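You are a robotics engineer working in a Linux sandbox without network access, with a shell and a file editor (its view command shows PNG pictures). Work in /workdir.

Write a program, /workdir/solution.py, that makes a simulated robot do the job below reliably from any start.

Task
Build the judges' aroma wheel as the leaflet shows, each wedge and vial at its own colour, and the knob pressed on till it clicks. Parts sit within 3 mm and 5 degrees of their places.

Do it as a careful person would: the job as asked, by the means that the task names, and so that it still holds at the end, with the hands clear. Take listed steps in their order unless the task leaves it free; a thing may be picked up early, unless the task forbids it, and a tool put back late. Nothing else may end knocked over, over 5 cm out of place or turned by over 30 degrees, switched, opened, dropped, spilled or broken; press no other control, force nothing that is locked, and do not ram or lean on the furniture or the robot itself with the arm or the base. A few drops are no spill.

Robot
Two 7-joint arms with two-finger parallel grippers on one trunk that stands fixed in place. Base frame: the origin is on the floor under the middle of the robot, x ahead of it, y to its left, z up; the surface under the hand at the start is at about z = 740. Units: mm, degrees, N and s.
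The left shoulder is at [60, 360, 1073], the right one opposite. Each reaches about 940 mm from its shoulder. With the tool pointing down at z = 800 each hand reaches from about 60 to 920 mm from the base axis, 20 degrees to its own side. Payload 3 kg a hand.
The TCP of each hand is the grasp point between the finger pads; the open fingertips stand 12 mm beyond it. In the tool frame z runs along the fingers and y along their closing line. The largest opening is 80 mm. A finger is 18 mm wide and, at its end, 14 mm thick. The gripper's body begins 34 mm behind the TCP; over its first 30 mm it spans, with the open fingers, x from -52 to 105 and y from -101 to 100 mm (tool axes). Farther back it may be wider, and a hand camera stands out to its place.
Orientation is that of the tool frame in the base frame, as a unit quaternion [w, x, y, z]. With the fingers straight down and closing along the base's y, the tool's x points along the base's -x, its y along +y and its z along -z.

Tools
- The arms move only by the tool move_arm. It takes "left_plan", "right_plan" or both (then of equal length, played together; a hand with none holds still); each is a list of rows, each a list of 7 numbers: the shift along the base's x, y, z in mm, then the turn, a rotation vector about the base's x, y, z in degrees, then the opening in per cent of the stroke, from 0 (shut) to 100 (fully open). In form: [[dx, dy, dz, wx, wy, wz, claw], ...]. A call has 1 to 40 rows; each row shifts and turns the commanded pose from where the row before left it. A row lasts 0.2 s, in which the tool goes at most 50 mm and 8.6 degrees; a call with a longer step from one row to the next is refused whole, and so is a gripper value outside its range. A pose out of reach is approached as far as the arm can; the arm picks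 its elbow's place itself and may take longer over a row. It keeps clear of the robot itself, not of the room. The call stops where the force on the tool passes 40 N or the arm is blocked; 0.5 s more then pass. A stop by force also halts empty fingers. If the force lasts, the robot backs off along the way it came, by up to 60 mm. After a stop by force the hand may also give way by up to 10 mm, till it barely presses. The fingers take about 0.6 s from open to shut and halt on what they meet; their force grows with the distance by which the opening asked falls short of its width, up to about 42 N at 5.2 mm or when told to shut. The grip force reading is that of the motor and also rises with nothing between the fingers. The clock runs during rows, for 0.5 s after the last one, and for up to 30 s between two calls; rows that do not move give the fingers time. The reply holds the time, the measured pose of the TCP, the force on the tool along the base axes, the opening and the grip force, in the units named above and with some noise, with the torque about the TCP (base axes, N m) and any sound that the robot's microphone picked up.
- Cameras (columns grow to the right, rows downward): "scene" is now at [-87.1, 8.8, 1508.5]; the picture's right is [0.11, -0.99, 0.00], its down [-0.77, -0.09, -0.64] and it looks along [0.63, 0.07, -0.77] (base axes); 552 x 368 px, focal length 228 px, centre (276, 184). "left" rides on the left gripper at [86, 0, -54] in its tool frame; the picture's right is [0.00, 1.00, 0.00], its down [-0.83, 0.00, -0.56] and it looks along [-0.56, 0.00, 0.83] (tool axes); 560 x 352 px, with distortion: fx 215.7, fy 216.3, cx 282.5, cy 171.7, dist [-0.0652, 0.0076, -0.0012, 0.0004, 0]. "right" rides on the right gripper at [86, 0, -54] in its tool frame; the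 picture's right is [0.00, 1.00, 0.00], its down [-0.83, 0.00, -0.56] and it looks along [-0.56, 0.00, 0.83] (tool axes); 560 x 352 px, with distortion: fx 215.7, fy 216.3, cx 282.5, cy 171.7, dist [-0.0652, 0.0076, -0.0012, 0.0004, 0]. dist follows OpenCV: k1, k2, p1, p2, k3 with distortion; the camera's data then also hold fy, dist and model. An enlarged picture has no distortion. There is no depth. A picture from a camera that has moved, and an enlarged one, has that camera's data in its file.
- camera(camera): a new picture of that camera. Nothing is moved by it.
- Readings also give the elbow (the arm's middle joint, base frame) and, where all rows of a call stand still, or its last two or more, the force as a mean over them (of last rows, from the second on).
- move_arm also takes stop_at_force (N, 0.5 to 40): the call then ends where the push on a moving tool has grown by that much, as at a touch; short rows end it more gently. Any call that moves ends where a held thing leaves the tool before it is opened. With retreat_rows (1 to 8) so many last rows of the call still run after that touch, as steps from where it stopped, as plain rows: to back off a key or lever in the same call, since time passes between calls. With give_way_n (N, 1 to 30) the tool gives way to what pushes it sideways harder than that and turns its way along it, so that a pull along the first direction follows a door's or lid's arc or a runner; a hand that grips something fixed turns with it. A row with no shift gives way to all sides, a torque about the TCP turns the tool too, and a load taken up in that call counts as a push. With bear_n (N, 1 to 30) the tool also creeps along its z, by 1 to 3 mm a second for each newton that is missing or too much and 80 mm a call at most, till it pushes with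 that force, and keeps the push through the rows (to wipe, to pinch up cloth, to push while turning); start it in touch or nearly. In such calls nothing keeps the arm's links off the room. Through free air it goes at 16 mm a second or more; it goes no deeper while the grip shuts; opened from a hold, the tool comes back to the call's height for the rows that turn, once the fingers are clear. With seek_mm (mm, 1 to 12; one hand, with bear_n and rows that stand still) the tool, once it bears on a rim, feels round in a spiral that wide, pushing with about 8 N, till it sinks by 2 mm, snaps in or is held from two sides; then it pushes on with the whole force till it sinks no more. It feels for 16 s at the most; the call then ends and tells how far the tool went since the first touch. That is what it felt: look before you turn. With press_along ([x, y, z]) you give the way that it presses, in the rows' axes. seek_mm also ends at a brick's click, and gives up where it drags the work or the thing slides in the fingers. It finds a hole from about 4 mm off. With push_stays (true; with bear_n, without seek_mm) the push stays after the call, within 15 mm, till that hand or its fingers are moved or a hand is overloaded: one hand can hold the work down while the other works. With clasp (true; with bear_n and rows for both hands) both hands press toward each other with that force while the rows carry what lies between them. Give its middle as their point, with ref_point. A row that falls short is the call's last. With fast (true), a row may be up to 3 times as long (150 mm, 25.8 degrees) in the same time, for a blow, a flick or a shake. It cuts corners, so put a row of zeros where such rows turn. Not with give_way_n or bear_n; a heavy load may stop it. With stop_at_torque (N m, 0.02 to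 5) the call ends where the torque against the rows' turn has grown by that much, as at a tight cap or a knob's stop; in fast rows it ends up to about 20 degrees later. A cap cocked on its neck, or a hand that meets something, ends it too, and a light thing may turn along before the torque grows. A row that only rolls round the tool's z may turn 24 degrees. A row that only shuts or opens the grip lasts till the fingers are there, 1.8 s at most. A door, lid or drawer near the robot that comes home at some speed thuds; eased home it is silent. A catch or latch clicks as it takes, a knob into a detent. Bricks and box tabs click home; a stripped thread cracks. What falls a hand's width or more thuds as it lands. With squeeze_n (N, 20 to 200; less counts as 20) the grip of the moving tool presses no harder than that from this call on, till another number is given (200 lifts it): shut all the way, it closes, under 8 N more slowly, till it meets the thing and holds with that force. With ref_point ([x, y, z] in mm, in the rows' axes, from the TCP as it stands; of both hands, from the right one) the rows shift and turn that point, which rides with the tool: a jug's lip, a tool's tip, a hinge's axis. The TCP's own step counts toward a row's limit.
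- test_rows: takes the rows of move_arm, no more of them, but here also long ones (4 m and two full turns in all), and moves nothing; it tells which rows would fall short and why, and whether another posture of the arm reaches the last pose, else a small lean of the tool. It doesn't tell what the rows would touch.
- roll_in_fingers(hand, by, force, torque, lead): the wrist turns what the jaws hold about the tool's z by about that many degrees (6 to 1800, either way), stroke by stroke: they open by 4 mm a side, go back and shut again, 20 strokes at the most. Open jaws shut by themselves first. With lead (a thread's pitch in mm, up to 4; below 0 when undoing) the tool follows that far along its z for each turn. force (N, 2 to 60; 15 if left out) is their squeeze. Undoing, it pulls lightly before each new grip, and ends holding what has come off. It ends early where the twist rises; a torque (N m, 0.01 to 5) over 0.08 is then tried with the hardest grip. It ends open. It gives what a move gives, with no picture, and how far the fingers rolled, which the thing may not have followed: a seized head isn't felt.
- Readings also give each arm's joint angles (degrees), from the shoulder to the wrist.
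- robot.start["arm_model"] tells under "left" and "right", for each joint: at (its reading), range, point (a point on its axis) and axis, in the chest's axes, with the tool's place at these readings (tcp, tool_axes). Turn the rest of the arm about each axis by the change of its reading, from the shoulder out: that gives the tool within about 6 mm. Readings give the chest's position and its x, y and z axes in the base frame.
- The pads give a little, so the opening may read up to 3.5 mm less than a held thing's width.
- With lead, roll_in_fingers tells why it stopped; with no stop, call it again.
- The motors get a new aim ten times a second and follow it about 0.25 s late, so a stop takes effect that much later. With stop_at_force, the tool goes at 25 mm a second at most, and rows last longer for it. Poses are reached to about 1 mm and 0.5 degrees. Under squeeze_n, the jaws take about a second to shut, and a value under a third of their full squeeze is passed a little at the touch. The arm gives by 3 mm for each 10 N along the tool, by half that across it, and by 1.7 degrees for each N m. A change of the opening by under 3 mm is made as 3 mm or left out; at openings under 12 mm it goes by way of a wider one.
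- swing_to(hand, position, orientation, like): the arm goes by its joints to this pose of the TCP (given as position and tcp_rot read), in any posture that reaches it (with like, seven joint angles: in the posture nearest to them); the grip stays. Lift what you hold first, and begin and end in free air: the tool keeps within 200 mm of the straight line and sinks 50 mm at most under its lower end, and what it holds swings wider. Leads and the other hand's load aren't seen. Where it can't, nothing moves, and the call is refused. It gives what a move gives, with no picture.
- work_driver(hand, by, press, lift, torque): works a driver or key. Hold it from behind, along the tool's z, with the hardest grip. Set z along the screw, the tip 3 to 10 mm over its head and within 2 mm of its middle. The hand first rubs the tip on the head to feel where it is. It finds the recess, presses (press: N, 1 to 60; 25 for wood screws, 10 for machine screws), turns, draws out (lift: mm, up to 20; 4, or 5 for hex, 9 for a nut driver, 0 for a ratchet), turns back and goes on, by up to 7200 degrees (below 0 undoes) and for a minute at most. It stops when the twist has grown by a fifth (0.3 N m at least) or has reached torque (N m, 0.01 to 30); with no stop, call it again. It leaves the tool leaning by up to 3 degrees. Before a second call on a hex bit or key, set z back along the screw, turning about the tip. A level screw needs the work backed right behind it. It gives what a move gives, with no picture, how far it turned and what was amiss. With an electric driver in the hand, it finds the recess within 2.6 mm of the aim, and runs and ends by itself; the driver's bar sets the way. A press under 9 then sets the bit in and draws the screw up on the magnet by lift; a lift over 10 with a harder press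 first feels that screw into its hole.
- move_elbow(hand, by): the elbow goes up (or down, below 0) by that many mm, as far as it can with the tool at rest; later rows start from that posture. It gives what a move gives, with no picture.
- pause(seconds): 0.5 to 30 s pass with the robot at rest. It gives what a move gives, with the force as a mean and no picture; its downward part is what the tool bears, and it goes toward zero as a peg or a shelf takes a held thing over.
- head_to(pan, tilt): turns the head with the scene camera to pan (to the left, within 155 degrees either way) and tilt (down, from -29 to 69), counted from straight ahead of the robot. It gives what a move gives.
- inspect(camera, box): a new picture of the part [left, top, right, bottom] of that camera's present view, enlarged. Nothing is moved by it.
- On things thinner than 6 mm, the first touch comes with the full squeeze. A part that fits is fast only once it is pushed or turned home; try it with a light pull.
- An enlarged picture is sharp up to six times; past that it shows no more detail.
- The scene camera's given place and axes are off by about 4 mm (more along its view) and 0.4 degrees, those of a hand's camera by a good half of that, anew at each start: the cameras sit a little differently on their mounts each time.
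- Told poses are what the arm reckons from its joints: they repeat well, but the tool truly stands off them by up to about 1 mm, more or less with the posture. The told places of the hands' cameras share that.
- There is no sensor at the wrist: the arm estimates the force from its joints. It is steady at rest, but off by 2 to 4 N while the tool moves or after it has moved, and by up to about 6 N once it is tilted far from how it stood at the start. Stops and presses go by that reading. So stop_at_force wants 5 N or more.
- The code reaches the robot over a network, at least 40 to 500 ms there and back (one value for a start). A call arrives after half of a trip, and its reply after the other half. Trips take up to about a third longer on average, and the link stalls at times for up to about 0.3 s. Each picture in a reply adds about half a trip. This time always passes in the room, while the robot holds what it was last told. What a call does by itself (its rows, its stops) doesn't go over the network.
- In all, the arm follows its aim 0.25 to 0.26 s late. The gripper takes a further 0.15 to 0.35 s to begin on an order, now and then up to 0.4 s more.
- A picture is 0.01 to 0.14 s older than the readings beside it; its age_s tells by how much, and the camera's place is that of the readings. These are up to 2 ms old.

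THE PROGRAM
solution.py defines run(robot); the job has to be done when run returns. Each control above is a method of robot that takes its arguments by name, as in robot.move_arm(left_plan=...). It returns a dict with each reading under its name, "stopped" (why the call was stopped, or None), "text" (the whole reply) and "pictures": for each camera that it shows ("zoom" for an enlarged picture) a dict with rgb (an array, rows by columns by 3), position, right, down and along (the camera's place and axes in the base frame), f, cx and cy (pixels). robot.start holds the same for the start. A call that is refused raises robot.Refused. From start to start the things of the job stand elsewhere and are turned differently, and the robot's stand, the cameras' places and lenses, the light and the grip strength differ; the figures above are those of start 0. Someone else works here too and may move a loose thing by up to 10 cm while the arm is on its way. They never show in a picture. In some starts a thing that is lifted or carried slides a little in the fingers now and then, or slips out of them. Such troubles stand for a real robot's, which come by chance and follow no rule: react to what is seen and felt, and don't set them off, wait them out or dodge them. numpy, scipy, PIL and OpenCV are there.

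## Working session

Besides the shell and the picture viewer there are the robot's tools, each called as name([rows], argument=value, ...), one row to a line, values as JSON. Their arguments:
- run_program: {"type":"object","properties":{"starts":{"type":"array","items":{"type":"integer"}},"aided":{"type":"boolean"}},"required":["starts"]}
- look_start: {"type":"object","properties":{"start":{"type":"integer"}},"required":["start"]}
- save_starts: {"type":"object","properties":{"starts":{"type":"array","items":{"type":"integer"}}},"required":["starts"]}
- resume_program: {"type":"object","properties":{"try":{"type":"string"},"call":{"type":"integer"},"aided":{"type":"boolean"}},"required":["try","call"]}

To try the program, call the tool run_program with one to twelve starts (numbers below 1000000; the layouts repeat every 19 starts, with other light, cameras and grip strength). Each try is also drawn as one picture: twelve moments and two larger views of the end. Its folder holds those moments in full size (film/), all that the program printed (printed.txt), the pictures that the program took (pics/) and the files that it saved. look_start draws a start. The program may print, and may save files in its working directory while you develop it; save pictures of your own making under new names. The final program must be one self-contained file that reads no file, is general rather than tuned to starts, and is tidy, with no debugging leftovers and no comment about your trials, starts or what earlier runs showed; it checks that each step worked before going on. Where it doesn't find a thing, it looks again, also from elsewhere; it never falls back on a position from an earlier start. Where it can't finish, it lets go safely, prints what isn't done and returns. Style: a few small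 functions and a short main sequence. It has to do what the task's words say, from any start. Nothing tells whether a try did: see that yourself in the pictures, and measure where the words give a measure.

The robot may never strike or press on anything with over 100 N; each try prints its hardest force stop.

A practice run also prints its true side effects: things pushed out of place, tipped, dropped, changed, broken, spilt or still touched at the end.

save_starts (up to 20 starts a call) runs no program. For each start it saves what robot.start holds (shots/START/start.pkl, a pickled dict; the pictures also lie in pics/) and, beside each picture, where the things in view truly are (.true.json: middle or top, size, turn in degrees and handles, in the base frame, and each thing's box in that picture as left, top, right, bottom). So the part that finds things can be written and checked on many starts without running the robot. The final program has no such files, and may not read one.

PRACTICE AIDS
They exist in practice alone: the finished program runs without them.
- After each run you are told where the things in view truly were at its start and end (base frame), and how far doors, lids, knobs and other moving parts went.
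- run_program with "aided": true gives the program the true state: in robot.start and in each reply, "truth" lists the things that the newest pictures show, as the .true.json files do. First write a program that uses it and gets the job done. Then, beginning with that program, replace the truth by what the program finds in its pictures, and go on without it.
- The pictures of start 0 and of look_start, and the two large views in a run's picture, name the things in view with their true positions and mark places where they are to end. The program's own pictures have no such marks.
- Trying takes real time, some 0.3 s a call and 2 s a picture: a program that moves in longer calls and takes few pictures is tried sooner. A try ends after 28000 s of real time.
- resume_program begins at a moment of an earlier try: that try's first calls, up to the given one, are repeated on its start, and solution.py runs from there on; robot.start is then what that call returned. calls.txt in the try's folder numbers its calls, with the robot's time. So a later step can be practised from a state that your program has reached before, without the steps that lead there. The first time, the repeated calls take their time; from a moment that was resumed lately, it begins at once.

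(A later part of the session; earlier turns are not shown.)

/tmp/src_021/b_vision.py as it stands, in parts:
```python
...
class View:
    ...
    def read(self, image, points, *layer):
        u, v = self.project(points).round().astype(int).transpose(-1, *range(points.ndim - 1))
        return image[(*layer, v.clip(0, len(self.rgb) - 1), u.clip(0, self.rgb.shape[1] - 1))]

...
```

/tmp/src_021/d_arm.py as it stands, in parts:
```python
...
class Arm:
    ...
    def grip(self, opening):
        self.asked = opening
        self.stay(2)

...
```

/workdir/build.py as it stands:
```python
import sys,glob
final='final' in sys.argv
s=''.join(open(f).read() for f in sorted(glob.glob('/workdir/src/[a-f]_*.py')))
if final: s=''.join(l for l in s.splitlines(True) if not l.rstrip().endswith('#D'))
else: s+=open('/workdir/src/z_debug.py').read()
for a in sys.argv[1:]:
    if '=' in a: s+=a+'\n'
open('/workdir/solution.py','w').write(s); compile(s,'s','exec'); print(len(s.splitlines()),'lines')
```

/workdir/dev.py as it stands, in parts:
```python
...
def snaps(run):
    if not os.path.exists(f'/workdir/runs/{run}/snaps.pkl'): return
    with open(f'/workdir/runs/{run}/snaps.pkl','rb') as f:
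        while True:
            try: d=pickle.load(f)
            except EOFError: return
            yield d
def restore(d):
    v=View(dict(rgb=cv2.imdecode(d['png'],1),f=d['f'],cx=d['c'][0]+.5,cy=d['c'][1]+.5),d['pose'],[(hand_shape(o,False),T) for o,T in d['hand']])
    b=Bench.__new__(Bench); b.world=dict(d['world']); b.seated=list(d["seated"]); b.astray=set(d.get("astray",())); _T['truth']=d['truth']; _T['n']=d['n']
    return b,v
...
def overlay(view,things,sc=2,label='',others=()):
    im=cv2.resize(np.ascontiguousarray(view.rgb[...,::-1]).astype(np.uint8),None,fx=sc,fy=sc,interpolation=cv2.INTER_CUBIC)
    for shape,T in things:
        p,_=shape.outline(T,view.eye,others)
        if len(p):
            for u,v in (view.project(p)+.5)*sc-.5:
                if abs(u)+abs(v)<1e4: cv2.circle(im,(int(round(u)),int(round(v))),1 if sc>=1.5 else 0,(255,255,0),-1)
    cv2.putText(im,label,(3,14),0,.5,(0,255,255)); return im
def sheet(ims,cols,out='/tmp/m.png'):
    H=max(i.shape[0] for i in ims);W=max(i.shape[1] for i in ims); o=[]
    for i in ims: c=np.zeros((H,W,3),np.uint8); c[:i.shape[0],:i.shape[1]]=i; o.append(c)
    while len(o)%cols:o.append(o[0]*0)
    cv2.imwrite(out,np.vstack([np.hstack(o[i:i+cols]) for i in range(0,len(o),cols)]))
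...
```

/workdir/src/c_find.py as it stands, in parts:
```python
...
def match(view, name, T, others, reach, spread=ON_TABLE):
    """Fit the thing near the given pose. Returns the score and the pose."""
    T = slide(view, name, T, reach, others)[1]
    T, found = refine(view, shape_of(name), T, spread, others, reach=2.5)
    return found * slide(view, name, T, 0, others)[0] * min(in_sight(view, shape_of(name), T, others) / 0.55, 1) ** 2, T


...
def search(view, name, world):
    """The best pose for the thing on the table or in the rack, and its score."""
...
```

```bash
cd /workdir && for d in runs/023_*; do echo == $d; grep -a "FLIP\|check .*vial\|HOLD\|ends\|LOST\|HUNT" $d/log.txt | cut -c1-160 | awk '/check/{print $1,$4,$5,$6,$7,$NF;next}{print}' | head -40; done | cut -c1-120
```

```text
== runs/023_start58
[146 check brown vial 0.20 tilt0
[160 check green vial 0.28 tilt0
[175 check yellow vial 0.24 tilt0
[189 check red vial 0.29 tilt0
[203 check purple vial 0.19 tilt0
== runs/023_start61
[155 290s 360r] SABOTAGE FLIP brown vial
[156 290s 364r] plan brown vial left cost 10.08 tip 130 HOLD2 to [324.6 -55.7 750.6] 0.01
[156 290s 364r] plan brown vial left cost 10.08 tip 130 HOLD2 to [324.6 -55.7 750.6] 0.01
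[162 307s 379r] plan brown vial left cost 10.11 tip 130 HOLD2 to [324.6 -55.7 750.6] 0.01
[181 348s 426r]    ends 0.39 0.19
[196 375s 453r]    ends 0.42 0.25
[197 375s 459r]    ends 0.30 0.39
[197 375s 460r] SABOTAGE FLIPPED brown vial
[197 375s 461r] plan brown vial right cost 6.30 tip 130 HOLD2 to [324.6 116.2 750.6] 0.01
[197 375s 461r] plan brown vial right cost 6.30 tip 130 HOLD2 to [324.6 116.2 750.6] 0.01
[202 386s 470r]    ends 0.48 0.32
[202 386s 471r] plan brown vial right cost 6.22 tip 130 HOLD2 to [324.6  56.2 750.6] 0.01
[220 422s 509r]    ends 0.43 0.23
[238 456s 541r]    ends 0.29 0.25
[249 check brown vial 0.19 tilt0
[263 check green vial 0.20 tilt0
[277 check yellow vial 0.21 tilt0
[291 check red vial 0.21 tilt0
[305 check purple vial 0.18 tilt0
== runs/023_start63
[199 check brown vial 0.15 tilt0
[213 check green vial 0.25 tilt0
[227 check yellow vial 0.26 tilt0
[241 check red vial 0.29 tilt0
[243 430s 498r] SABOTAGE FLIP purple vial
[244 430s 500r] plan purple vial right cost 6.34 tip 130 HOLD2 to [ 505.1 -253.3  750.6] 0.01
[244 430s 501r] plan purple vial right cost 6.34 tip 130 HOLD2 to [ 505.1 -253.3  750.6] 0.01
[248 436s 507r] plan purple vial right cost 6.24 tip 130 HOLD2 to [ 505.1 -253.3  750.6] 0.01
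[262 460s 530r]    ends 0.36 0.30
[263 460s 537r]    ends 0.32 0.27
[280 497s 564r]    ends 0.37 0.13
[313 557s 627r]    ends 0.37 0.17
[329 588s 654r]    ends 0.31 0.40
[331 588s 661r]    ends 0.29 0.34
[331 588s 661r] SABOTAGE FLIPPED purple vial
[331 588s 662r] plan purple vial right cost 6.43 tip 130 HOLD2 to [ 505.1 -313.3  750.6] 0.01
[331 588s 663r] plan purple vial right cost 6.43 tip 130 HOLD2 to [ 505.1 -313.3  750.6] 0.01
[336 600s 671r]    ends 0.30 0.44
[337 600s 681r]    ends 0.54 0.26
[337 600s 682r] plan purple vial right cost 6.28 tip 130 HOLD2 to [ 505.1 -373.3  750.6] 0.01
[352 637s 706r]    ends 0.43 0.22
[368 669s 738r]    ends 0.46 0.26
[380 check purple vial 0.17 tilt0
== runs/023_start66
[158 312s 370r] SABOTAGE FLIP brown vial
[159 312s 373r] plan brown vial right cost 6.76 tip 130 HOLD2 to [324.1 195.4 750.6] 0.01
[159 312s 374r] plan brown vial right cost 6.76 tip 130 HOLD2 to [324.1 195.4 750.6] 0.01
[163 320s 383r] plan brown vial left cost 6.80 tip 130 HOLD2 to [534.1 263.5 750.6] 0.01
[169 336s 398r] plan brown vial left cost 7.30 tip 130 HOLD2 to [534.1 263.5 750.6] 0.01
[186 367s 435r]    ends 0.32 0.25
[187 367s 442r]    ends 0.35 0.30
[206 409s 479r]    ends 0.37 0.19
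[210 409s 495r]    ends 0.41 0.17
[227 453s 530r]    ends 0.27 0.18
[230 453s 541r]    ends 0.30 0.32
[230 453s 541r] SABOTAGE FLIPPED brown vial
[236 472s 551r]    ends 0.09 0.06
[240 472s 564r]    ends 0.44 0.33
[240 472s 566r] plan brown vial right cost 6.43 tip 130 HOLD2 to [324.1 195.4 750.6] 0.01
[240 472s 566r] plan brown vial right cost 6.43 tip 130 HOLD2 to [324.1 195.4 750.6] 0.01
[241 472s 569r] plan brown vial right cost 8.96 tip 130 HOLD2 to [324.1 195.4 750.6] 0.01
[242 472s 571r] plan brown vial right cost 9.47 tip 130 HOLD2 to [324.1 195.4 750.6] 0.01
[243 472s 573r] plan brown vial right cost 9.11 tip 130 HOLD2 to [324.1 195.4 750.6] 0.01
[244 472s 575r] plan brown vial left cost 7.71 tip 130 HOLD2 to [534.1 323.5 750.6] 0.01
[251 506s 589r]    ends 0.44 0.27
[252 506s 601r]    ends 0.44 0.29
[252 506s 602r] plan brown vial left cost 6.33 tip 130 HOLD2 to [534.1 323.5 750.6] 0.01
[268 544s 633r]    ends 0.44 0.24
[285 579s 664r]    ends 0.35 0.21
[292 579s 683r]    ends 0.32 0.23
[307 619s 710r]    ends 0.43 0.25
[318 check brown vial 0.17 tilt0
[332 check green vial 0.21 tilt0
[349 check yellow vial 0.19 tilt0
[368 check red vial 0.16 tilt0
[384 check purple vial 0.19 tilt0
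== runs/023_start68
[107 202s 242r] plan knob right cost 2.17 tip -110 HOLD1 to [555.  164.2 752.5] 0.03
[107 202s 243r] plan knob right cost 2.17 tip -110 HOLD1 to [555.  164.2 752.5] 0.03
[111 207s 248r] plan knob right cost 2.13 tip -110 HOLD1 to [555.  164.2 752.5] 0.03
[171 check brown vial 0.17 tilt0
[185 check green vial 0.21 tilt0
[199 check yellow vial 0.19 tilt0
[217 check red vial 0.17 tilt0
[220 416s 471r] SABOTAGE FLIP purple vial
[221 416s 474r] plan purple vial right cost 6.38 tip 130 HOLD2 to [ 405.3 -323.5  750.6] 0.01
[221 416s 475r] plan purple vial right cost 6.38 tip 130 HOLD2 to [ 405.3 -323.5  750.6] 0.01
[225 424s 482r] plan purple vial right cost 6.23 tip 130 HOLD2 to [ 405.3 -383.5  750.6] 0.01
[240 454s 511r]    ends 0.33 0.13
[241 454s 519r]    ends 0.30 0.14
[259 496s 550r]    ends 0.25 0.39
[261 496s 561r] SABOTAGE FLIPPED purple vial
[261 496s 563r] plan purple vial left cost 6.52 tip 130 HOLD2 to [525.3 224.5 750.6] 0.01
[261 496s 563r] plan purple vial left cost 6.52 tip 130 HOLD2 to [525.3 224.5 750.6] 0.01
[266 514s 573r]    ends 0.41 0.27
[266 514s 574r] plan purple vial left cost 6.26 tip 130 HOLD2 to [525.3 224.5 750.6] 0.01
[282 542s 601r]    ends 0.49 0.23
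[287 552s 608r] LOST purple vial
[290 556s 611r] HUNT purple vial
[302 572s 630r]    ends 0.39 0.19
[318 604s 658r]    ends 0.45 0.22
[329 check purple vial 0.20 tilt0
== runs/023_start70
[22 44s 70r] LOST purple wedge
[164 check brown vial 0.15 tilt0
[178 check green vial 0.18 tilt0
[192 check yellow vial 0.23 tilt0
[206 check red vial 0.24 tilt0
[220 check purple vial 0.16 tilt0
```

```bash
cd /workdir && python build.py LIMIT=150 SAB=0.3 SABLOW=.1 SABHIGH=.95
```

```text
1132 lines
```

run_program(starts=[71,72,73,74,75,76,77,78,79,80], aided=true)

```text
start 71: the program ran to its end; ended at 777 s after 409 calls; force stops 0; side effects: none; picture: runs/024_start71/film.png
truly, at the start (base frame, mm): purple wedge middle [651.0, 344.0, 754.0], turned 120.0 degrees; purple aroma vial middle [396.0, -377.0, 771.0], turned 30.0 degrees; red wedge middle [726.0, -368.0, 754.0], turned -7.0 degrees; red aroma vial middle [503.0, -314.0, 771.0], turned -150.0 degrees; yellow wedge middle [506.0, 126.0, 754.0], turned 79.0 degrees; yellow aroma vial middle [679.0, -482.0, 771.0], turned -130.0 degrees; green wedge middle [494.0, 346.0, 754.0], turned 56.0 degrees; green aroma vial middle [635.0, -451.0, 771.0], turned 91.0 degrees; brown wedge middle [666.0, 126.0, 754.0], turned -171.0 degrees; brown aroma vial middle [618.0, -355.0, 771.0], turned -135.0 degrees; brass hub middle [396.0, -290.0, 750.0], turned -10.0 degrees; centre knob middle [674.0, -561.0, 754.0], turned 141.0 degrees; aroma wheel base middle [610.0, -100.0, 769.0], turned -90.0 degrees; vial rack middle [545.0, -390.0, 751.0], turned -90.0 degrees; espresso cup middle [1010.0, 210.0, 768.0], turned 30.0 degrees
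truly, at the end (base frame, mm): purple wedge middle [554.0, -100.0, 768.0], turned -90.0 degrees; purple aroma vial middle [547.0, -100.0, 794.0], turned 49.0 degrees; red wedge middle [593.0, -154.0, 768.0], turned -17.0 degrees; red aroma vial middle [590.0, -161.0, 794.0], turned -106.0 degrees; yellow wedge middle [656.0, -133.0, 768.0], turned 54.0 degrees; yellow aroma vial middle [662.0, -137.0, 794.0], turned 144.0 degrees; green wedge middle [656.0, -67.0, 768.0], turned 125.0 degrees; green aroma vial middle [661.0, -63.0, 794.0], turned 26.0 degrees; brown wedge middle [593.0, -47.0, 768.0], turned -162.0 degrees; brown aroma vial middle [590.0, -40.0, 794.0], turned -97.0 degrees; brass hub middle [610.0, -101.0, 773.0], turned -25.0 degrees; centre knob middle [610.0, -100.0, 813.0], turned 46.0 degrees; vial rack middle [545.0, -390.0, 751.0], turned -90.0 degrees
The aroma wheel is built.

start 72: the program ran to its end; ended at 447 s after 231 calls; force stops 0; side effects: none; picture: runs/024_start72/film.png
truly, at the start (base frame, mm): purple wedge middle [806.0, 363.0, 754.0], turned -103.0 degrees; purple aroma vial middle [345.0, -317.0, 771.0], turned 127.0 degrees; red wedge middle [702.0, -277.0, 754.0], turned 142.0 degrees; red aroma vial middle [461.0, -126.0, 771.0], turned -2.0 degrees; yellow wedge middle [549.0, 163.0, 754.0], turned -86.0 degrees; yellow aroma vial middle [458.0, -462.0, 771.0], turned -156.0 degrees; green wedge middle [586.0, 365.0, 754.0], turned 21.0 degrees; green aroma vial middle [467.0, -205.0, 771.0], turned -172.0 degrees; brown wedge middle [682.0, 148.0, 754.0], turned 111.0 degrees; brown aroma vial middle [569.0, -282.0, 776.0], turned -91.0 degrees; brass hub middle [792.0, -403.0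, 750.0], turned -164.0 degrees; centre knob middle [595.0, -552.0, 754.0], turned 74.0 degrees; vial rack middle [568.0, -334.0, 751.0], turned -91.0 degrees; aroma wheel base middle [610.0, -50.0, 769.0], turned -90.0 degrees
truly, at the end (base frame, mm): purple wedge middle [555.0, -50.0, 768.0], turned -90.0 degrees; purple aroma vial middle [547.0, -51.0, 794.0], turned 55.0 degrees; red wedge middle [592.0, -104.0, 768.0], turned -18.0 degrees; red aroma vial middle [591.0, -111.0, 794.0], turned -40.0 degrees; yellow wedge middle [656.0, -83.0, 768.0], turned 53.0 degrees; yellow aroma vial middle [661.0, -88.0, 794.0], turned 146.0 degrees; green wedge middle [655.0, -17.0, 768.0], turned 126.0 degrees; green aroma vial middle [662.0, -12.0, 794.0], turned 154.0 degrees; brown wedge middle [593.0, 3.0, 768.0], turned -162.0 degrees; brown aroma vial middle [590.0, 10.0, 794.0], turned -93.0 degrees; brass hub middle [610.0, -49.0, 773.0], turned -105.0 degrees; centre knob middle [610.0, -50.0, 813.0], turned -102.0 degrees
The aroma wheel is built.

start 73: the program ran to its end; ended at 574 s after 279 calls; force stops 0; side effects: none; picture: runs/024_start73/film.png
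truly, at the start (base frame, mm): purple wedge middle [667.0, 343.0, 754.0], turned -84.0 degrees; purple aroma vial middle [639.0, -339.0, 771.0], turned -4.0 degrees; red wedge middle [752.0, -367.0, 754.0], turned -31.0 degrees; red aroma vial middle [453.0, -216.0, 771.0], turned 57.0 degrees; yellow wedge middle [573.0, 80.0, 754.0], turned -4.0 degrees; yellow aroma vial middle [666.0, -507.0, 771.0], turned 86.0 degrees; green wedge middle [456.0, 223.0, 754.0], turned -171.0 degrees; green aroma vial middle [608.0, -429.0, 771.0], turned -105.0 degrees; brown wedge middle [744.0, 126.0, 754.0], turned -114.0 degrees; brown aroma vial middle [541.0, -337.0, 771.0], turned 47.0 degrees; brass hub middle [522.0, -608.0, 750.0], turned 53.0 degrees; centre knob middle [820.0, -519.0, 754.0], turned -175.0 degrees; aroma wheel base middle [660.0, -100.0, 769.0], turned -90.0 degrees; vial rack middle [459.0, -364.0, 751.0], turned -90.0 degrees
truly, at the end (base frame, mm): purple wedge middle [601.0, -102.0, 768.0], turned -90.0 degrees; purple aroma vial middle [593.0, -101.0, 794.0], turned 102.0 degrees; red wedge middle [640.0, -154.0, 768.0], turned -18.0 degrees; red aroma vial middle [638.0, -161.0, 794.0], turned 98.0 degrees; yellow wedge middle [703.0, -134.0, 768.0], turned 54.0 degrees; yellow aroma vial middle [709.0, -138.0, 794.0], turned -12.0 degrees; green wedge middle [703.0, -68.0, 768.0], turned 125.0 degrees; green aroma vial middle [709.0, -64.0, 794.0], turned -109.0 degrees; brown wedge middle [639.0, -48.0, 768.0], turned -162.0 degrees; brown aroma vial middle [637.0, -41.0, 794.0], turned 65.0 degrees; brass hub middle [658.0, -101.0, 773.0], turned 123.0 degrees; centre knob middle [657.0, -101.0, 813.0], turned -142.0 degrees;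 vial rack middle [459.0, -364.0, 751.0], turned -90.0 degrees
The aroma wheel is built.

start 74: the program ran to its end; ended at 434 s after 225 calls; force stops 0; side effects: none; picture: runs/024_start74/film.png
truly, at the start (base frame, mm): purple wedge middle [799.0, 243.0, 754.0], turned 143.0 degrees; purple aroma vial middle [441.0, -488.0, 771.0], turned 158.0 degrees; red wedge middle [743.0, -342.0, 754.0], turned -81.0 degrees; red aroma vial middle [535.0, -365.0, 771.0], turned -89.0 degrees; yellow wedge middle [593.0, 125.0, 754.0], turned -38.0 degrees; yellow aroma vial middle [720.0, -556.0, 771.0], turned 18.0 degrees; green wedge middle [646.0, 316.0, 754.0], turned 73.0 degrees; green aroma vial middle [514.0, -507.0, 771.0], turned -65.0 degrees; brown wedge middle [727.0, 81.0, 754.0], turned 86.0 degrees; brown aroma vial middle [640.0, -355.0, 771.0], turned 76.0 degrees; brass hub middle [725.0, -459.0, 750.0], turned 94.0 degrees; centre knob middle [782.0, -600.0, 754.0], turned 57.0 degrees; aroma wheel base middle [660.0, -150.0, 769.0], turned -90.0 degrees; vial rack middle [595.0, -440.0, 751.0], turned -90.0 degrees; leaflet middle [952.0, -246.0, 873.0], turned -93.0 degrees
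truly, at the end (base frame, mm): purple wedge middle [604.0, -150.0, 768.0], turned -90.0 degrees; purple aroma vial middle [596.0, -149.0, 794.0], turned -83.0 degrees; red wedge middle [642.0, -204.0, 768.0], turned -18.0 degrees; red aroma vial middle [640.0, -210.0, 794.0], turned -33.0 degrees; yellow wedge middle [705.0, -183.0, 768.0], turned 54.0 degrees; yellow aroma vial middle [711.0, -188.0, 794.0], turned -55.0 degrees; green wedge middle [707.0, -117.0, 768.0], turned 126.0 degrees; green aroma vial middle [712.0, -112.0, 794.0], turned -69.0 degrees; brown wedge middle [642.0, -97.0, 768.0], turned -162.0 degrees; brown aroma vial middle [641.0, -90.0, 794.0], turned 93.0 degrees; brass hub middle [660.0, -151.0, 773.0], turned 111.0 degrees; centre knob middle [660.0, -150.0, 813.0], turned -119.0 degrees; vial rack middle [595.0, -440.0, 751.0], turned -90.0 degrees
The aroma wheel is built.

start 75: the program ran to its end; ended at 1003 s after 424 calls; force stops 0; side effects: none; picture: runs/024_start75/film.png
truly, at the start (base frame, mm): purple wedge middle [751.0, 391.0, 754.0], turned -85.0 degrees; purple aroma vial middle [510.0, -334.0, 771.0], turned -42.0 degrees; red wedge middle [763.0, -273.0, 754.0], turned 173.0 degrees; red aroma vial middle [503.0, -77.0, 771.0], turned -165.0 degrees; yellow wedge middle [510.0, 123.0, 754.0], turned 132.0 degrees; yellow aroma vial middle [483.0, -401.0, 771.0], turned 60.0 degrees; green wedge middle [550.0, 300.0, 754.0], turned -85.0 degrees; green aroma vial middle [645.0, -340.0, 776.0], turned -90.0 degrees; brown wedge middle [744.0, 169.0, 754.0], turned -106.0 degrees; brown aroma vial middle [536.0, -168.0, 771.0], turned 76.0 degrees; brass hub middle [829.0, -399.0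, 750.0], turned 136.0 degrees; centre knob middle [766.0, -474.0, 770.0], turned -75.0 degrees; vial rack middle [645.0, -340.0, 751.0], turned -90.0 degrees; aroma wheel base middle [710.0, -50.0, 769.0], turned -90.0 degrees
truly, at the end (base frame, mm): purple wedge middle [654.0, -50.0, 768.0], turned -90.0 degrees; purple aroma vial middle [647.0, -50.0, 794.0], turned 69.0 degrees; red wedge middle [693.0, -103.0, 768.0], turned -18.0 degrees; red aroma vial middle [691.0, -110.0, 794.0], turned -142.0 degrees; yellow wedge middle [756.0, -83.0, 768.0], turned 53.0 degrees; yellow aroma vial middle [761.0, -87.0, 794.0], turned -44.0 degrees; green wedge middle [756.0, -17.0, 768.0], turned 126.0 degrees; green aroma vial middle [762.0, -12.0, 794.0], turned 121.0 degrees; brown wedge middle [692.0, 4.0, 768.0], turned -163.0 degrees; brown aroma vial middle [691.0, 11.0, 794.0], turned 84.0 degrees; brass hub middle [711.0, -50.0, 773.0], turned -152.0 degrees; centre knob middle [710.0, -50.0, 813.0], turned -72.0 degrees
The aroma wheel is built.

start 76: the program ran to its end; ended at 991 s after 451 calls; force stops 0; side effects: none; picture: runs/024_start76/film.png
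truly, at the start (base frame, mm): purple wedge middle [698.0, 350.0, 754.0], turned 172.0 degrees; purple aroma vial middle [447.0, -266.0, 771.0], turned 141.0 degrees; red wedge middle [711.0, -215.0, 754.0], turned 169.0 degrees; red aroma vial middle [594.0, -168.0, 771.0], turned -119.0 degrees; yellow wedge middle [487.0, 197.0, 754.0], turned -73.0 degrees; yellow aroma vial middle [369.0, -379.0, 771.0], turned 128.0 degrees; green wedge middle [368.0, 404.0, 754.0], turned 27.0 degrees; green aroma vial middle [613.0, -317.0, 771.0], turned -135.0 degrees; brown wedge middle [647.0, 207.0, 754.0], turned -119.0 degrees; brown aroma vial middle [607.0, -248.0, 771.0], turned -43.0 degrees; brass hub middle [694.0, -340.0, 750.0], turned -102.0 degrees; centre knob middle [716.0, -549.0, 754.0], turned 95.0 degrees; aroma wheel base middle [610.0, 0.0, 769.0], turned -90.0 degrees; vial rack middle [545.0, -290.0, 751.0], turned -90.0 degrees; leaflet middle [905.0, -75.0, 873.0], turned -94.0 degrees
truly, at the end (base frame, mm): purple wedge middle [554.0, 0.0, 768.0], turned -90.0 degrees; purple aroma vial middle [547.0, 1.0, 794.0], turned -101.0 degrees; red wedge middle [593.0, -53.0, 768.0], turned -18.0 degrees; red aroma vial middle [591.0, -61.0, 794.0], turned -147.0 degrees; yellow wedge middle [656.0, -33.0, 768.0], turned 54.0 degrees; yellow aroma vial middle [661.0, -38.0, 794.0], turned -99.0 degrees; green wedge middle [657.0, 33.0, 768.0], turned 126.0 degrees; green aroma vial middle [662.0, 38.0, 794.0], turned -162.0 degrees; brown wedge middle [593.0, 53.0, 768.0], turned -162.0 degrees; brown aroma vial middle [591.0, 61.0, 794.0], turned -36.0 degrees; brass hub middle [610.0, 1.0, 773.0], turned -32.0 degrees; centre knob middle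 [610.0, 0.0, 813.0], turned -53.0 degrees
The aroma wheel is built.

start 77: the program ran to its end; ended at 711 s after 313 calls; force stops 0; side effects: none; picture: runs/024_start77/film.png
truly, at the start (base frame, mm): purple wedge middle [838.0, 326.0, 754.0], turned 124.0 degrees; purple aroma vial middle [570.0, -407.0, 771.0], turned 129.0 degrees; red wedge middle [795.0, -313.0, 754.0], turned 69.0 degrees; red aroma vial middle [458.0, -131.0, 771.0], turned -20.0 degrees; yellow wedge middle [512.0, 68.0, 754.0], turned 19.0 degrees; yellow aroma vial middle [723.0, -504.0, 771.0], turned 141.0 degrees; green wedge middle [518.0, 303.0, 754.0], turned 4.0 degrees; green aroma vial middle [611.0, -339.0, 771.0], turned 126.0 degrees; brown wedge middle [738.0, 174.0, 754.0], turned 178.0 degrees; brown aroma vial middle [572.0, -229.0, 771.0], turned -144.0 degrees; brass hub middle [438.0, -290.0, 750.0], turned -165.0 degrees; centre knob middle [812.0, -467.0, 754.0], turned -74.0 degrees; vial rack middle [645.0, -340.0, 751.0], turned -90.0 degrees; aroma wheel base middle [710.0, -50.0, 769.0], turned -90.0 degrees
truly, at the end (base frame, mm): purple wedge middle [653.0, -51.0, 768.0], turned -90.0 degrees; purple aroma vial middle [647.0, -50.0, 794.0], turned -173.0 degrees; red wedge middle [693.0, -103.0, 768.0], turned -18.0 degrees; red aroma vial middle [691.0, -109.0, 794.0], turned 5.0 degrees; yellow wedge middle [756.0, -84.0, 768.0], turned 55.0 degrees; yellow aroma vial middle [762.0, -87.0, 794.0], turned 93.0 degrees; green wedge middle [756.0, -17.0, 768.0], turned 126.0 degrees; green aroma vial middle [762.0, -12.0, 794.0], turned 84.0 degrees; brown wedge middle [693.0, 3.0, 768.0], turned -162.0 degrees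; brown aroma vial middle [690.0, 10.0, 794.0], turned -99.0 degrees; brass hub middle [710.0, -50.0, 773.0], turned -115.0 degrees; centre knob middle [710.0, -50.0, 813.0], turned -102.0 degrees
The aroma wheel is built.

start 78: the program ran to its end; ended at 856 s after 460 calls; force stops 0; side effects: none; picture: runs/024_start78/film.png
truly, at the start (base frame, mm): purple wedge middle [850.0, 288.0, 754.0], turned 179.0 degrees; purple aroma vial middle [702.0, -441.0, 771.0], turned -71.0 degrees; red wedge middle [747.0, -337.0, 754.0], turned 159.0 degrees; red aroma vial middle [458.0, -254.0, 771.0], turned -177.0 degrees; yellow wedge middle [583.0, 83.0, 754.0], turned 90.0 degrees; yellow aroma vial middle [524.0, -514.0, 771.0], turned 124.0 degrees; green wedge middle [538.0, 230.0, 754.0], turned 70.0 degrees; green aroma vial middle [496.0, -408.0, 771.0], turned 174.0 degrees; brown wedge middle [717.0, 99.0, 754.0], turned 114.0 degrees; brown aroma vial middle [522.0, -311.0, 771.0], turned 3.0 degrees; brass hub middle [722.0, -551.0, 750.0], turned 6.0 degrees; centre knob middle [875.0, -394.0, 754.0], turned -131.0 degrees; vial rack middle [595.0, -390.0, 751.0], turned -90.0 degrees; aroma wheel base middle [660.0, -100.0, 769.0], turned -90.0 degrees; leaflet middle [994.0, -103.0, 873.0], turned -82.0 degrees
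truly, at the end (base frame, mm): purple wedge middle [602.0, -102.0, 768.0], turned -90.0 degrees; purple aroma vial middle [594.0, -102.0, 794.0], turned 39.0 degrees; red wedge middle [641.0, -154.0, 768.0], turned -17.0 degrees; red aroma vial middle [639.0, -160.0, 794.0], turned -134.0 degrees; yellow wedge middle [705.0, -134.0, 768.0], turned 53.0 degrees; yellow aroma vial middle [711.0, -139.0, 794.0], turned -122.0 degrees; green wedge middle [704.0, -68.0, 768.0], turned 127.0 degrees; green aroma vial middle [709.0, -63.0, 794.0], turned 150.0 degrees; brown wedge middle [641.0, -48.0, 768.0], turned -161.0 degrees; brown aroma vial middle [639.0, -42.0, 794.0], turned 43.0 degrees; brass hub middle [659.0, -101.0, 773.0], turned 107.0 degrees; centre knob middle [658.0, -101.0, 813.0], turned -104.0 degrees; vial rack middle [595.0, -390.0, 751.0], turned -90.0 degrees
The aroma wheel is built.

start 79: the program ran to its end; ended at 641 s after 310 calls; force stops 0; side effects: none; picture: runs/024_start79/film.png
truly, at the start (base frame, mm): purple wedge middle [686.0, 362.0, 754.0], turned -74.0 degrees; purple aroma vial middle [587.0, -356.0, 771.0], turned -88.0 degrees; red wedge middle [751.0, -247.0, 754.0], turned -106.0 degrees; red aroma vial middle [516.0, -231.0, 771.0], turned -118.0 degrees; yellow wedge middle [555.0, 162.0, 754.0], turned -157.0 degrees; yellow aroma vial middle [502.0, -386.0, 771.0], turned 78.0 degrees; green wedge middle [469.0, 333.0, 754.0], turned -141.0 degrees; green aroma vial middle [463.0, -247.0, 771.0], turned 55.0 degrees; brown wedge middle [741.0, 189.0, 754.0], turned 2.0 degrees; brown aroma vial middle [621.0, -254.0, 771.0], turned -19.0 degrees; brass hub middle [791.0, -431.0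, 750.0], turned 50.0 degrees; centre knob middle [700.0, -386.0, 754.0], turned -117.0 degrees; vial rack middle [429.0, -224.0, 751.0], turned -104.0 degrees; aroma wheel base middle [610.0, -50.0, 769.0], turned -90.0 degrees
truly, at the end (base frame, mm): purple wedge middle [554.0, -50.0, 768.0], turned -90.0 degrees; purple aroma vial middle [547.0, -49.0, 794.0], turned 62.0 degrees; red wedge middle [593.0, -103.0, 768.0], turned -18.0 degrees; red aroma vial middle [591.0, -110.0, 794.0], turned -157.0 degrees; yellow wedge middle [656.0, -83.0, 768.0], turned 54.0 degrees; yellow aroma vial middle [661.0, -87.0, 794.0], turned 2.0 degrees; green wedge middle [655.0, -17.0, 768.0], turned 126.0 degrees; green aroma vial middle [662.0, -13.0, 794.0], turned 63.0 degrees; brown wedge middle [592.0, 3.0, 768.0], turned -162.0 degrees; brown aroma vial middle [590.0, 10.0, 794.0], turned -10.0 degrees; brass hub middle [610.0, -49.0, 773.0], turned 114.0 degrees; centre knob middle [610.0, -50.0, 813.0], turned -117.0 degrees
The aroma wheel is built.

start 80: the program ran to its end; ended at 824 s after 380 calls; force stops 0; side effects: none; picture: runs/024_start80/film.png
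truly, at the start (base frame, mm): purple wedge middle [843.0, 217.0, 754.0], turned -74.0 degrees; purple aroma vial middle [481.0, -509.0, 771.0], turned 155.0 degrees; red wedge middle [698.0, -428.0, 754.0], turned 124.0 degrees; red aroma vial middle [387.0, -322.0, 771.0], turned -176.0 degrees; yellow wedge middle [542.0, 71.0, 754.0], turned -172.0 degrees; yellow aroma vial middle [555.0, -657.0, 771.0], turned 131.0 degrees; green wedge middle [678.0, 220.0, 754.0], turned 153.0 degrees; green aroma vial middle [478.0, -423.0, 771.0], turned -149.0 degrees; brown wedge middle [708.0, 66.0, 754.0], turned 21.0 degrees; brown aroma vial middle [471.0, -320.0, 771.0], turned 156.0 degrees; brass hub middle [368.0, -184.0, 750.0], turned -118.0 degrees; centre knob middle [698.0, -637.0, 754.0], turned -146.0 degrees; vial rack middle [545.0, -440.0, 751.0], turned -90.0 degrees; aroma wheel base middle [610.0, -150.0, 769.0], turned -90.0 degrees; leaflet middle [892.0, -230.0, 873.0], turned -91.0 degrees
truly, at the end (base frame, mm): purple wedge middle [551.0, -151.0, 768.0], turned -90.0 degrees; purple aroma vial middle [481.0, -509.0, 771.0], turned 155.0 degrees; red wedge middle [591.0, -205.0, 768.0], turned -18.0 degrees; red aroma vial middle [629.0, -196.0, 775.0], turned -18.0 degrees; yellow wedge middle [654.0, -184.0, 768.0], turned 54.0 degrees; yellow aroma vial middle [661.0, -188.0, 794.0], turned 63.0 degrees; green wedge middle [655.0, -118.0, 768.0], turned 126.0 degrees; green aroma vial middle [661.0, -114.0, 794.0], turned -122.0 degrees; brown wedge middle [591.0, -97.0, 768.0], turned -162.0 degrees; brown aroma vial middle [589.0, -91.0, 794.0], turned 60.0 degrees; brass hub middle [608.0, -152.0, 773.0], turned -70.0 degrees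; centre knob middle [608.0, -151.0, 813.0], turned -78.0 degrees; vial rack middle [545.0, -440.0, 751.0], turned -90.0 degrees
Stopped: the red vial is not to be found. Not done: red vial, purple vial.
```

```bash
cd /workdir && for d in runs/024_*; do echo "== $d drops $(grep -ac 'SABOTAGE' $d/log.txt) lost $(grep -ac LOST $d/log.txt) hunts $(grep -ac HUNT $d/log.txt) tilts $(grep -a 'check .*vial' $d/log.txt | awk '{printf $NF" "}')"; grep -a "SEEK\|MISSED\|ROOM\|RETRY\|HOLD\|MOVED base\|MOVED rack\|blocked\|PUSH" $d/log.txt | cut -c1-120; done
```

```text
== runs/024_start71 drops 6 lost 7 hunts 7 tilts tilt0 tilt0 tilt0 tilt0 tilt0 tilt0 tilt0 
== runs/024_start72 drops 1 lost 1 hunts 1 tilts tilt0 tilt0 tilt0 tilt0 tilt0 
[23 51s 80r] PUSH gap purple wedge [ 0.6  0.2 -0.8]
[84 176s 223r] PUSH gap brown wedge [-0.8 -0.2  1.2]
== runs/024_start73 drops 3 lost 2 hunts 2 tilts tilt0 tilt0 tilt0 tilt0 tilt0 tilt0 
[166 346s 412r] PUSH gap knob [ 0.5 -0.3 -1.6]
[175 362s 443r] PUSH gap knob [ 1.3  0.1 11.5]
[176 379s 479r] SEEK gap knob [2.2 2.3 9.6]
== runs/024_start74 drops 1 lost 1 hunts 1 tilts tilt0 tilt0 tilt0 tilt0 tilt0 
== runs/024_start75 drops 5 lost 6 hunts 6 tilts tilt0 tilt90 tilt0 tilt90 tilt0 tilt0 tilt0 
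[342 811s 926r] ROOM yellow vial
[342 811s 927r] plan yellow vial right cost 2.82 tip 90 HOLD1 to [425.6 216.5 750.6] 0.01
[342 811s 927r] plan yellow vial right cost 2.82 tip 90 HOLD1 to [425.6 216.5 750.6] 0.01
[346 819s 935r] plan yellow vial right cost 2.63 tip 90 HOLD1 to [425.2 216.1 750.6] 0.01
== runs/024_start76 drops 6 lost 7 hunts 7 tilts tilt0 tilt0 tilt0 tilt0 tilt0 
[169 399s 494r] PUSH gap hub [ 0.6  0.2 -1.8]
[279 629s 757r] ROOM green vial
[279 629s 758r] plan green vial right cost 3.00 tip -90 HOLD1 to [355.5 214.4 750.6] 0.01
[279 629s 758r] plan green vial right cost 3.00 tip -90 HOLD1 to [355.5 214.4 750.6] 0.01
[284 640s 770r] plan green vial right cost 2.67 tip -90 HOLD1 to [355.5 214.4 750.6] 0.01
== runs/024_start77 drops 4 lost 4 hunts 3 tilts tilt0 tilt0 tilt0 tilt0 tilt0 
== runs/024_start78 drops 5 lost 4 hunts 4 tilts tilt0 tilt0 tilt0 tilt90 tilt0 tilt0 
[23 48s 75r] PUSH gap purple wedge [-0.3  0.9 -0.1]
[123 233s 298r] PUSH gap hub [-0.3  0.  10.1]
[124 251s 328r] SEEK gap hub [-0.2  0.1 -2.3]
[172 330s 411r] PUSH gap knob [0.1 0.9 3.8]
[173 340s 431r] SEEK gap knob [-0.5 -0.  -1.6]
[180 350s 450r] RETRY knob
[185 358s 460r] PUSH gap knob [0.1 0.2 4.4]
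[186 366s 474r] SEEK gap knob [-1.7 -0.2 -0.2]
[312 586s 736r] MISSED yellow vial
== runs/024_start79 drops 3 lost 4 hunts 4 tilts tilt0 tilt0 tilt0 tilt0 tilt0 
[123 272s 370r] MISSED brown wedge
== runs/024_start80 drops 3 lost 3 hunts 4 tilts tilt90 tilt0 tilt0 tilt0 tilt89 
[144 320s 348r] PUSH gap knob [ 0.2  0.9 -1.3]
[151 334s 369r] PUSH gap knob [ 0.2  0.4 -0.3]
```

```bash
cd /workdir && sed -n '/SABOTAGE red vial/,$p' runs/024_start80/log.txt | grep -av "  move\|  stay\|elbow\|near\| base \|find rack\|find purple\|socket" | cut -c1-150 | head -70
```

```text
[294 644s 714r] SABOTAGE red vial [ 581.  -216.2  883. ] [-27.9 -64.7 142.9]
[296 647s 717r] LOST red vial
[300 651s 722r] check red vial 0.04 [-1.9 -0.   0.  -0.1  0.1  0. ] at [ 590.  -209.7  763. ] up1.00 h-108 ERR [-39.  -13.8  19. ] tilt89
[300 651s 722r] HUNT red vial
[306 656s 742r] find red vial 0.10 at [ 517.3 -223.4  740. ] up1.00 h0 ERR [-111.7  -27.4   -4. ] tilt89
[308 668s 749r] update red vial 0.00 none
[314 668s 772r]   exam piled red vial 0.14 at [ 535.7 -210.4  763.8] up0.95 h-1 ERR [-102.4  -17.5   18.3] tilt89
[314 668s 772r]   exam piled red vial 0.13 at [ 543.7 -209.8  753.2] up0.94 h3 ERR [-96.  -14.9   7.3] tilt89
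[316 683s 777r] update red vial 0.04 at [ 638.6 -307.   750.8] up0.01 h104 ERR [  2. -81. -24.] tilt89
[321 683s 793r]   exam piled red vial 0.15 at [ 627.4 -213.   833.1] up-0.93 h-180 ERR [-13.2 -16.6  29.3] tilt89
[321 683s 793r]   exam piled red vial 0.13 at [ 569.9 -189.3  763. ] up0.85 h1 ERR [-75.4   6.2  14.4] tilt89
[321 683s 793r]    ends 0.15 0.12
[327 700s 805r] find red vial 0.11 at [ 517.2 -223.6  740. ] up1.00 h-0 ERR [-111.8  -27.6   -4. ] tilt89
[330 712s 811r] update red vial 0.07 at [ 562.1 -303.5  750.8] up0.01 h73 ERR [-57.7 -77.9 -24. ] tilt89
[333 712s 824r]   exam piled red vial 0.14 at [ 641.1 -166.9  782. ] up-0.33 h-105 ERR [ 4.4  0.9 -3.3] tilt89
[333 712s 824r]   exam piled red vial 0.12 at [ 618.2 -225.3  768. ] up0.20 h67 ERR [ 1.1 -1.4 -0.9] tilt89
[333 712s 824r]    ends 0.15 0.12
[335 724s 827r] update red vial 0.06 at [ 522.9 -237.   740. ] up1.00 h0 ERR [-106.1  -41.    -4. ] tilt89
[337 724s 840r]   exam piled red vial 0.14 at [ 581.3 -214.6  789.5] up0.58 h-136 ERR [-66.  -35.9  32.6] tilt89
[337 724s 840r]   exam piled red vial 0.13 at [ 591.5 -205.5  779.8] up0.58 h-137 ERR [-56.  -26.6  22.8] tilt89
[341 741s 845r] update red vial 0.00 none
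[342 741s 852r]   exam piled red vial 0.11 at [ 535.7 -218.4  767.3] up0.52 h112 ERR [-103.3    2.1    8.4] tilt89
[342 741s 852r]   exam piled red vial 0.09 at [ 568.4 -263.2  741.6] up0.60 h99 ERR [-64.6 -42.7 -14.9] tilt89
[344 749s 855r] update red vial 0.00 none
[348 757s 860r] update red vial 0.00 none
[353 757s 874r]   exam piled red vial 0.10 at [ 639.8 -226.1  802.9] up-0.53 h133 ERR [ -7.2 -10.9  11.4] tilt89
[353 757s 874r]   exam piled red vial 0.09 at [ 633.7 -196.3  767. ] up0.34 h-123 ERR [-11.3 -24.7   2.6] tilt89
[353 757s 875r]    ends 0.12 0.05
[355 772s 878r] update red vial 0.04 at [ 612.3 -269.2  740. ] up1.00 h-0 ERR [-16.7 -73.2  -4. ] tilt89
[359 772s 891r]   exam piled red vial 0.28 at [ 625.6 -200.4  801. ] up-0.64 h70 ERR [ 4.9 17.9  6.2] tilt89
[359 772s 891r]   exam piled red vial 0.28 at [ 636.7 -169.9  779.8] up0.09 h-108 ERR [-1.8 -3.3  7.5] tilt89
[361 785s 895r] update red vial 0.04 at [ 635.  -135.6  761.3] up0.64 h-108 ERR [-1.3 37.7  6.1] tilt89
[366 785s 910r]   exam piled red vial 0.10 at [ 540.2 -139.   781.6] up0.27 h-54 ERR [-71.4  32.7  14.9] tilt89
[366 785s 910r]   exam piled red vial 0.08 at [ 532.5 -209.4  786.2] up0.22 h40 ERR [-73.4   6.   18. ] tilt89
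[366 785s 911r]    ends 0.09 0.03
[366 785s 911r] HUNT red vial
[370 805s 917r] update red vial 0.00 none
[372 805s 927r]   exam piled red vial 0.10 at [ 647.2 -214.7  769.7] up0.27 h103 ERR [11.4 10.4  3. ] tilt89
[372 805s 927r]   exam piled red vial 0.09 at [ 639.7 -187.3  825. ] up-1.00 h179 ERR [11.4  8.  19. ] tilt89
[372 805s 927r]    ends 0.15 0.13
[374 816s 930r] update red vial 0.00 none
[380 821s 943r] find red vial 0.10 at [ 516.9 -224.8  740. ] up1.00 h-0 ERR [-112.1  -28.8   -4. ] tilt89
[380 821s 943r] end
```

```bash
cd /workdir && cat > t39.py <<'E'
import glob,re,numpy as np
n=0
for f in sorted(glob.glob('runs/0*/log.txt')):
    L=open(f,errors='ignore').read().split('\n'); base=None; grip=None; picks=0; out=[]
    for i,l in enumerate(L):
        m=re.search(r'\] base .* at \[ *([-\d.]+) +([-\d.]+)',l)
        if m: base=np.array(m.groups(),float)
        m=re.match(r'\[\d+ (\d+)s.*stay \w+ 0 \{\} \[ *([-\d.]+) +([-\d.]+) +([-\d.]+)',l)
        if m: grip=np.array(m.groups(),float)
        if 'left the tool' in l and base is not None and grip is not None:
            m=re.match(r'\[\d+ (\d+)s.*?\} \[ *([-\d.]+) +([-\d.]+) +([-\d.]+)',l); p=np.array(m.groups(),float)
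            who=next((x.split('LOST')[1] for x in L[i:i+5] if 'LOST' in x),'?')
            print(f[5:16],who,'t',p[0]-grip[0],'moved',np.linalg.norm(p[1:3]-grip[1:3]).round(),'z',p[3],'to base',np.linalg.norm(p[1:3]-base).round(),re.search(r'row \d+',l).group(), re.search(r'move \w+ \d+|stay',l).group())
E
python t39.py | awk '{k=substr($1,5)" "$2" "$3; if(!(k in s)){s[k]=1;print}}'
```

```text
016_start7/  green wedge t 2.0 moved 214.0 z 838.2 to base 222.0 row 9 move left 17
016_start7/  hub t 1.0 moved 36.0 z 837.5 to base 218.0 row 4 move right 10
017_start20  brown vial t 2.0 moved 71.0 z 873.4 to base 157.0 row 5 move right 10
017_start31  purple vial t 2.0 moved 11.0 z 866.1 to base 339.0 row 4 move right 25
017_start32  green wedge t 2.0 moved 205.0 z 837.4 to base 263.0 row 8 move left 16
017_start35  yellow wedge t 1.0 moved 0.0 z 837.4 to base 193.0 row 3 move right 14
018_start31  green wedge t 3.0 moved 173.0 z 837.6 to base 268.0 row 11 move left 23
019_start46  hub t 1.0 moved 1.0 z 832.8 to base 431.0 row 3 move right 14
019_start49  yellow wedge t 2.0 moved 155.0 z 838.8 to base 97.0 row 7 move right 13
020_start55  brown wedge t 2.0 moved 58.0 z 838.3 to base 185.0 row 8 move left 21
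020_start55 ? t 9.0 moved 322.0 z 849.0 to base 526.0 row 1 move right 4
020_start55  green vial t 2.0 moved 5.0 z 911.3 to base 311.0 row 5 move right 16
020_start56  red vial t 28.0 moved 187.0 z 881.0 to base 66.0 row 4 move right 4
020_start57  knob t 8.0 moved 425.0 z 783.1 to base 310.0 row 4 move right 4
020_start62  green wedge t 2.0 moved 123.0 z 838.0 to base 272.0 row 9 move right 25
021_start68  yellow wedge t 2.0 moved 69.0 z 837.5 to base 179.0 row 5 move right 13
021_start68  yellow vial t 2.0 moved 34.0 z 867.0 to base 460.0 row 4 move right 15
022_start65  yellow wedge t 2.0 moved 36.0 z 837.5 to base 189.0 row 5 move right 16
022_start66  green wedge t 3.0 moved 64.0 z 837.9 to base 347.0 row 6 move left 24
022_start69  knob t 2.0 moved 7.0 z 864.7 to base 334.0 row 5 move left 24
023_start68  purple vial t 1.0 moved 26.0 z 829.2 to base 345.0 row 4 move left 9
023_start70  purple wedge t 8.0 moved 420.0 z 794.6 to base 63.0 row 4 move left 4
024_start71  knob t 1.0 moved 1.0 z 864.5 to base 262.0 row 5 move right 23
024_start75  red wedge t 3.0 moved 87.0 z 838.6 to base 137.0 row 15 move right 28
024_start76  green vial t 1.0 moved 28.0 z 868.7 to base 289.0 row 4 move right 12
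024_start79  brown wedge t 3.0 moved 74.0 z 837.4 to base 195.0 row 11 move left 28
```

```bash
cd /workdir && cat > t40.py <<'E'
from dev import *
ims=[]
for d in snaps('024_start80'):
    if d['n'] in (300,308,316,330,335,355,361) and d['tag']!='zoom' or d['n'] in (331,356):
        b,v=restore(d); ims.append(overlay(v,[],sc=1,label=f"{d['n']} {d['tag']}")[:352,:560])
sheet(ims,3)
E
python t40.py
```

```text
(no output)
```

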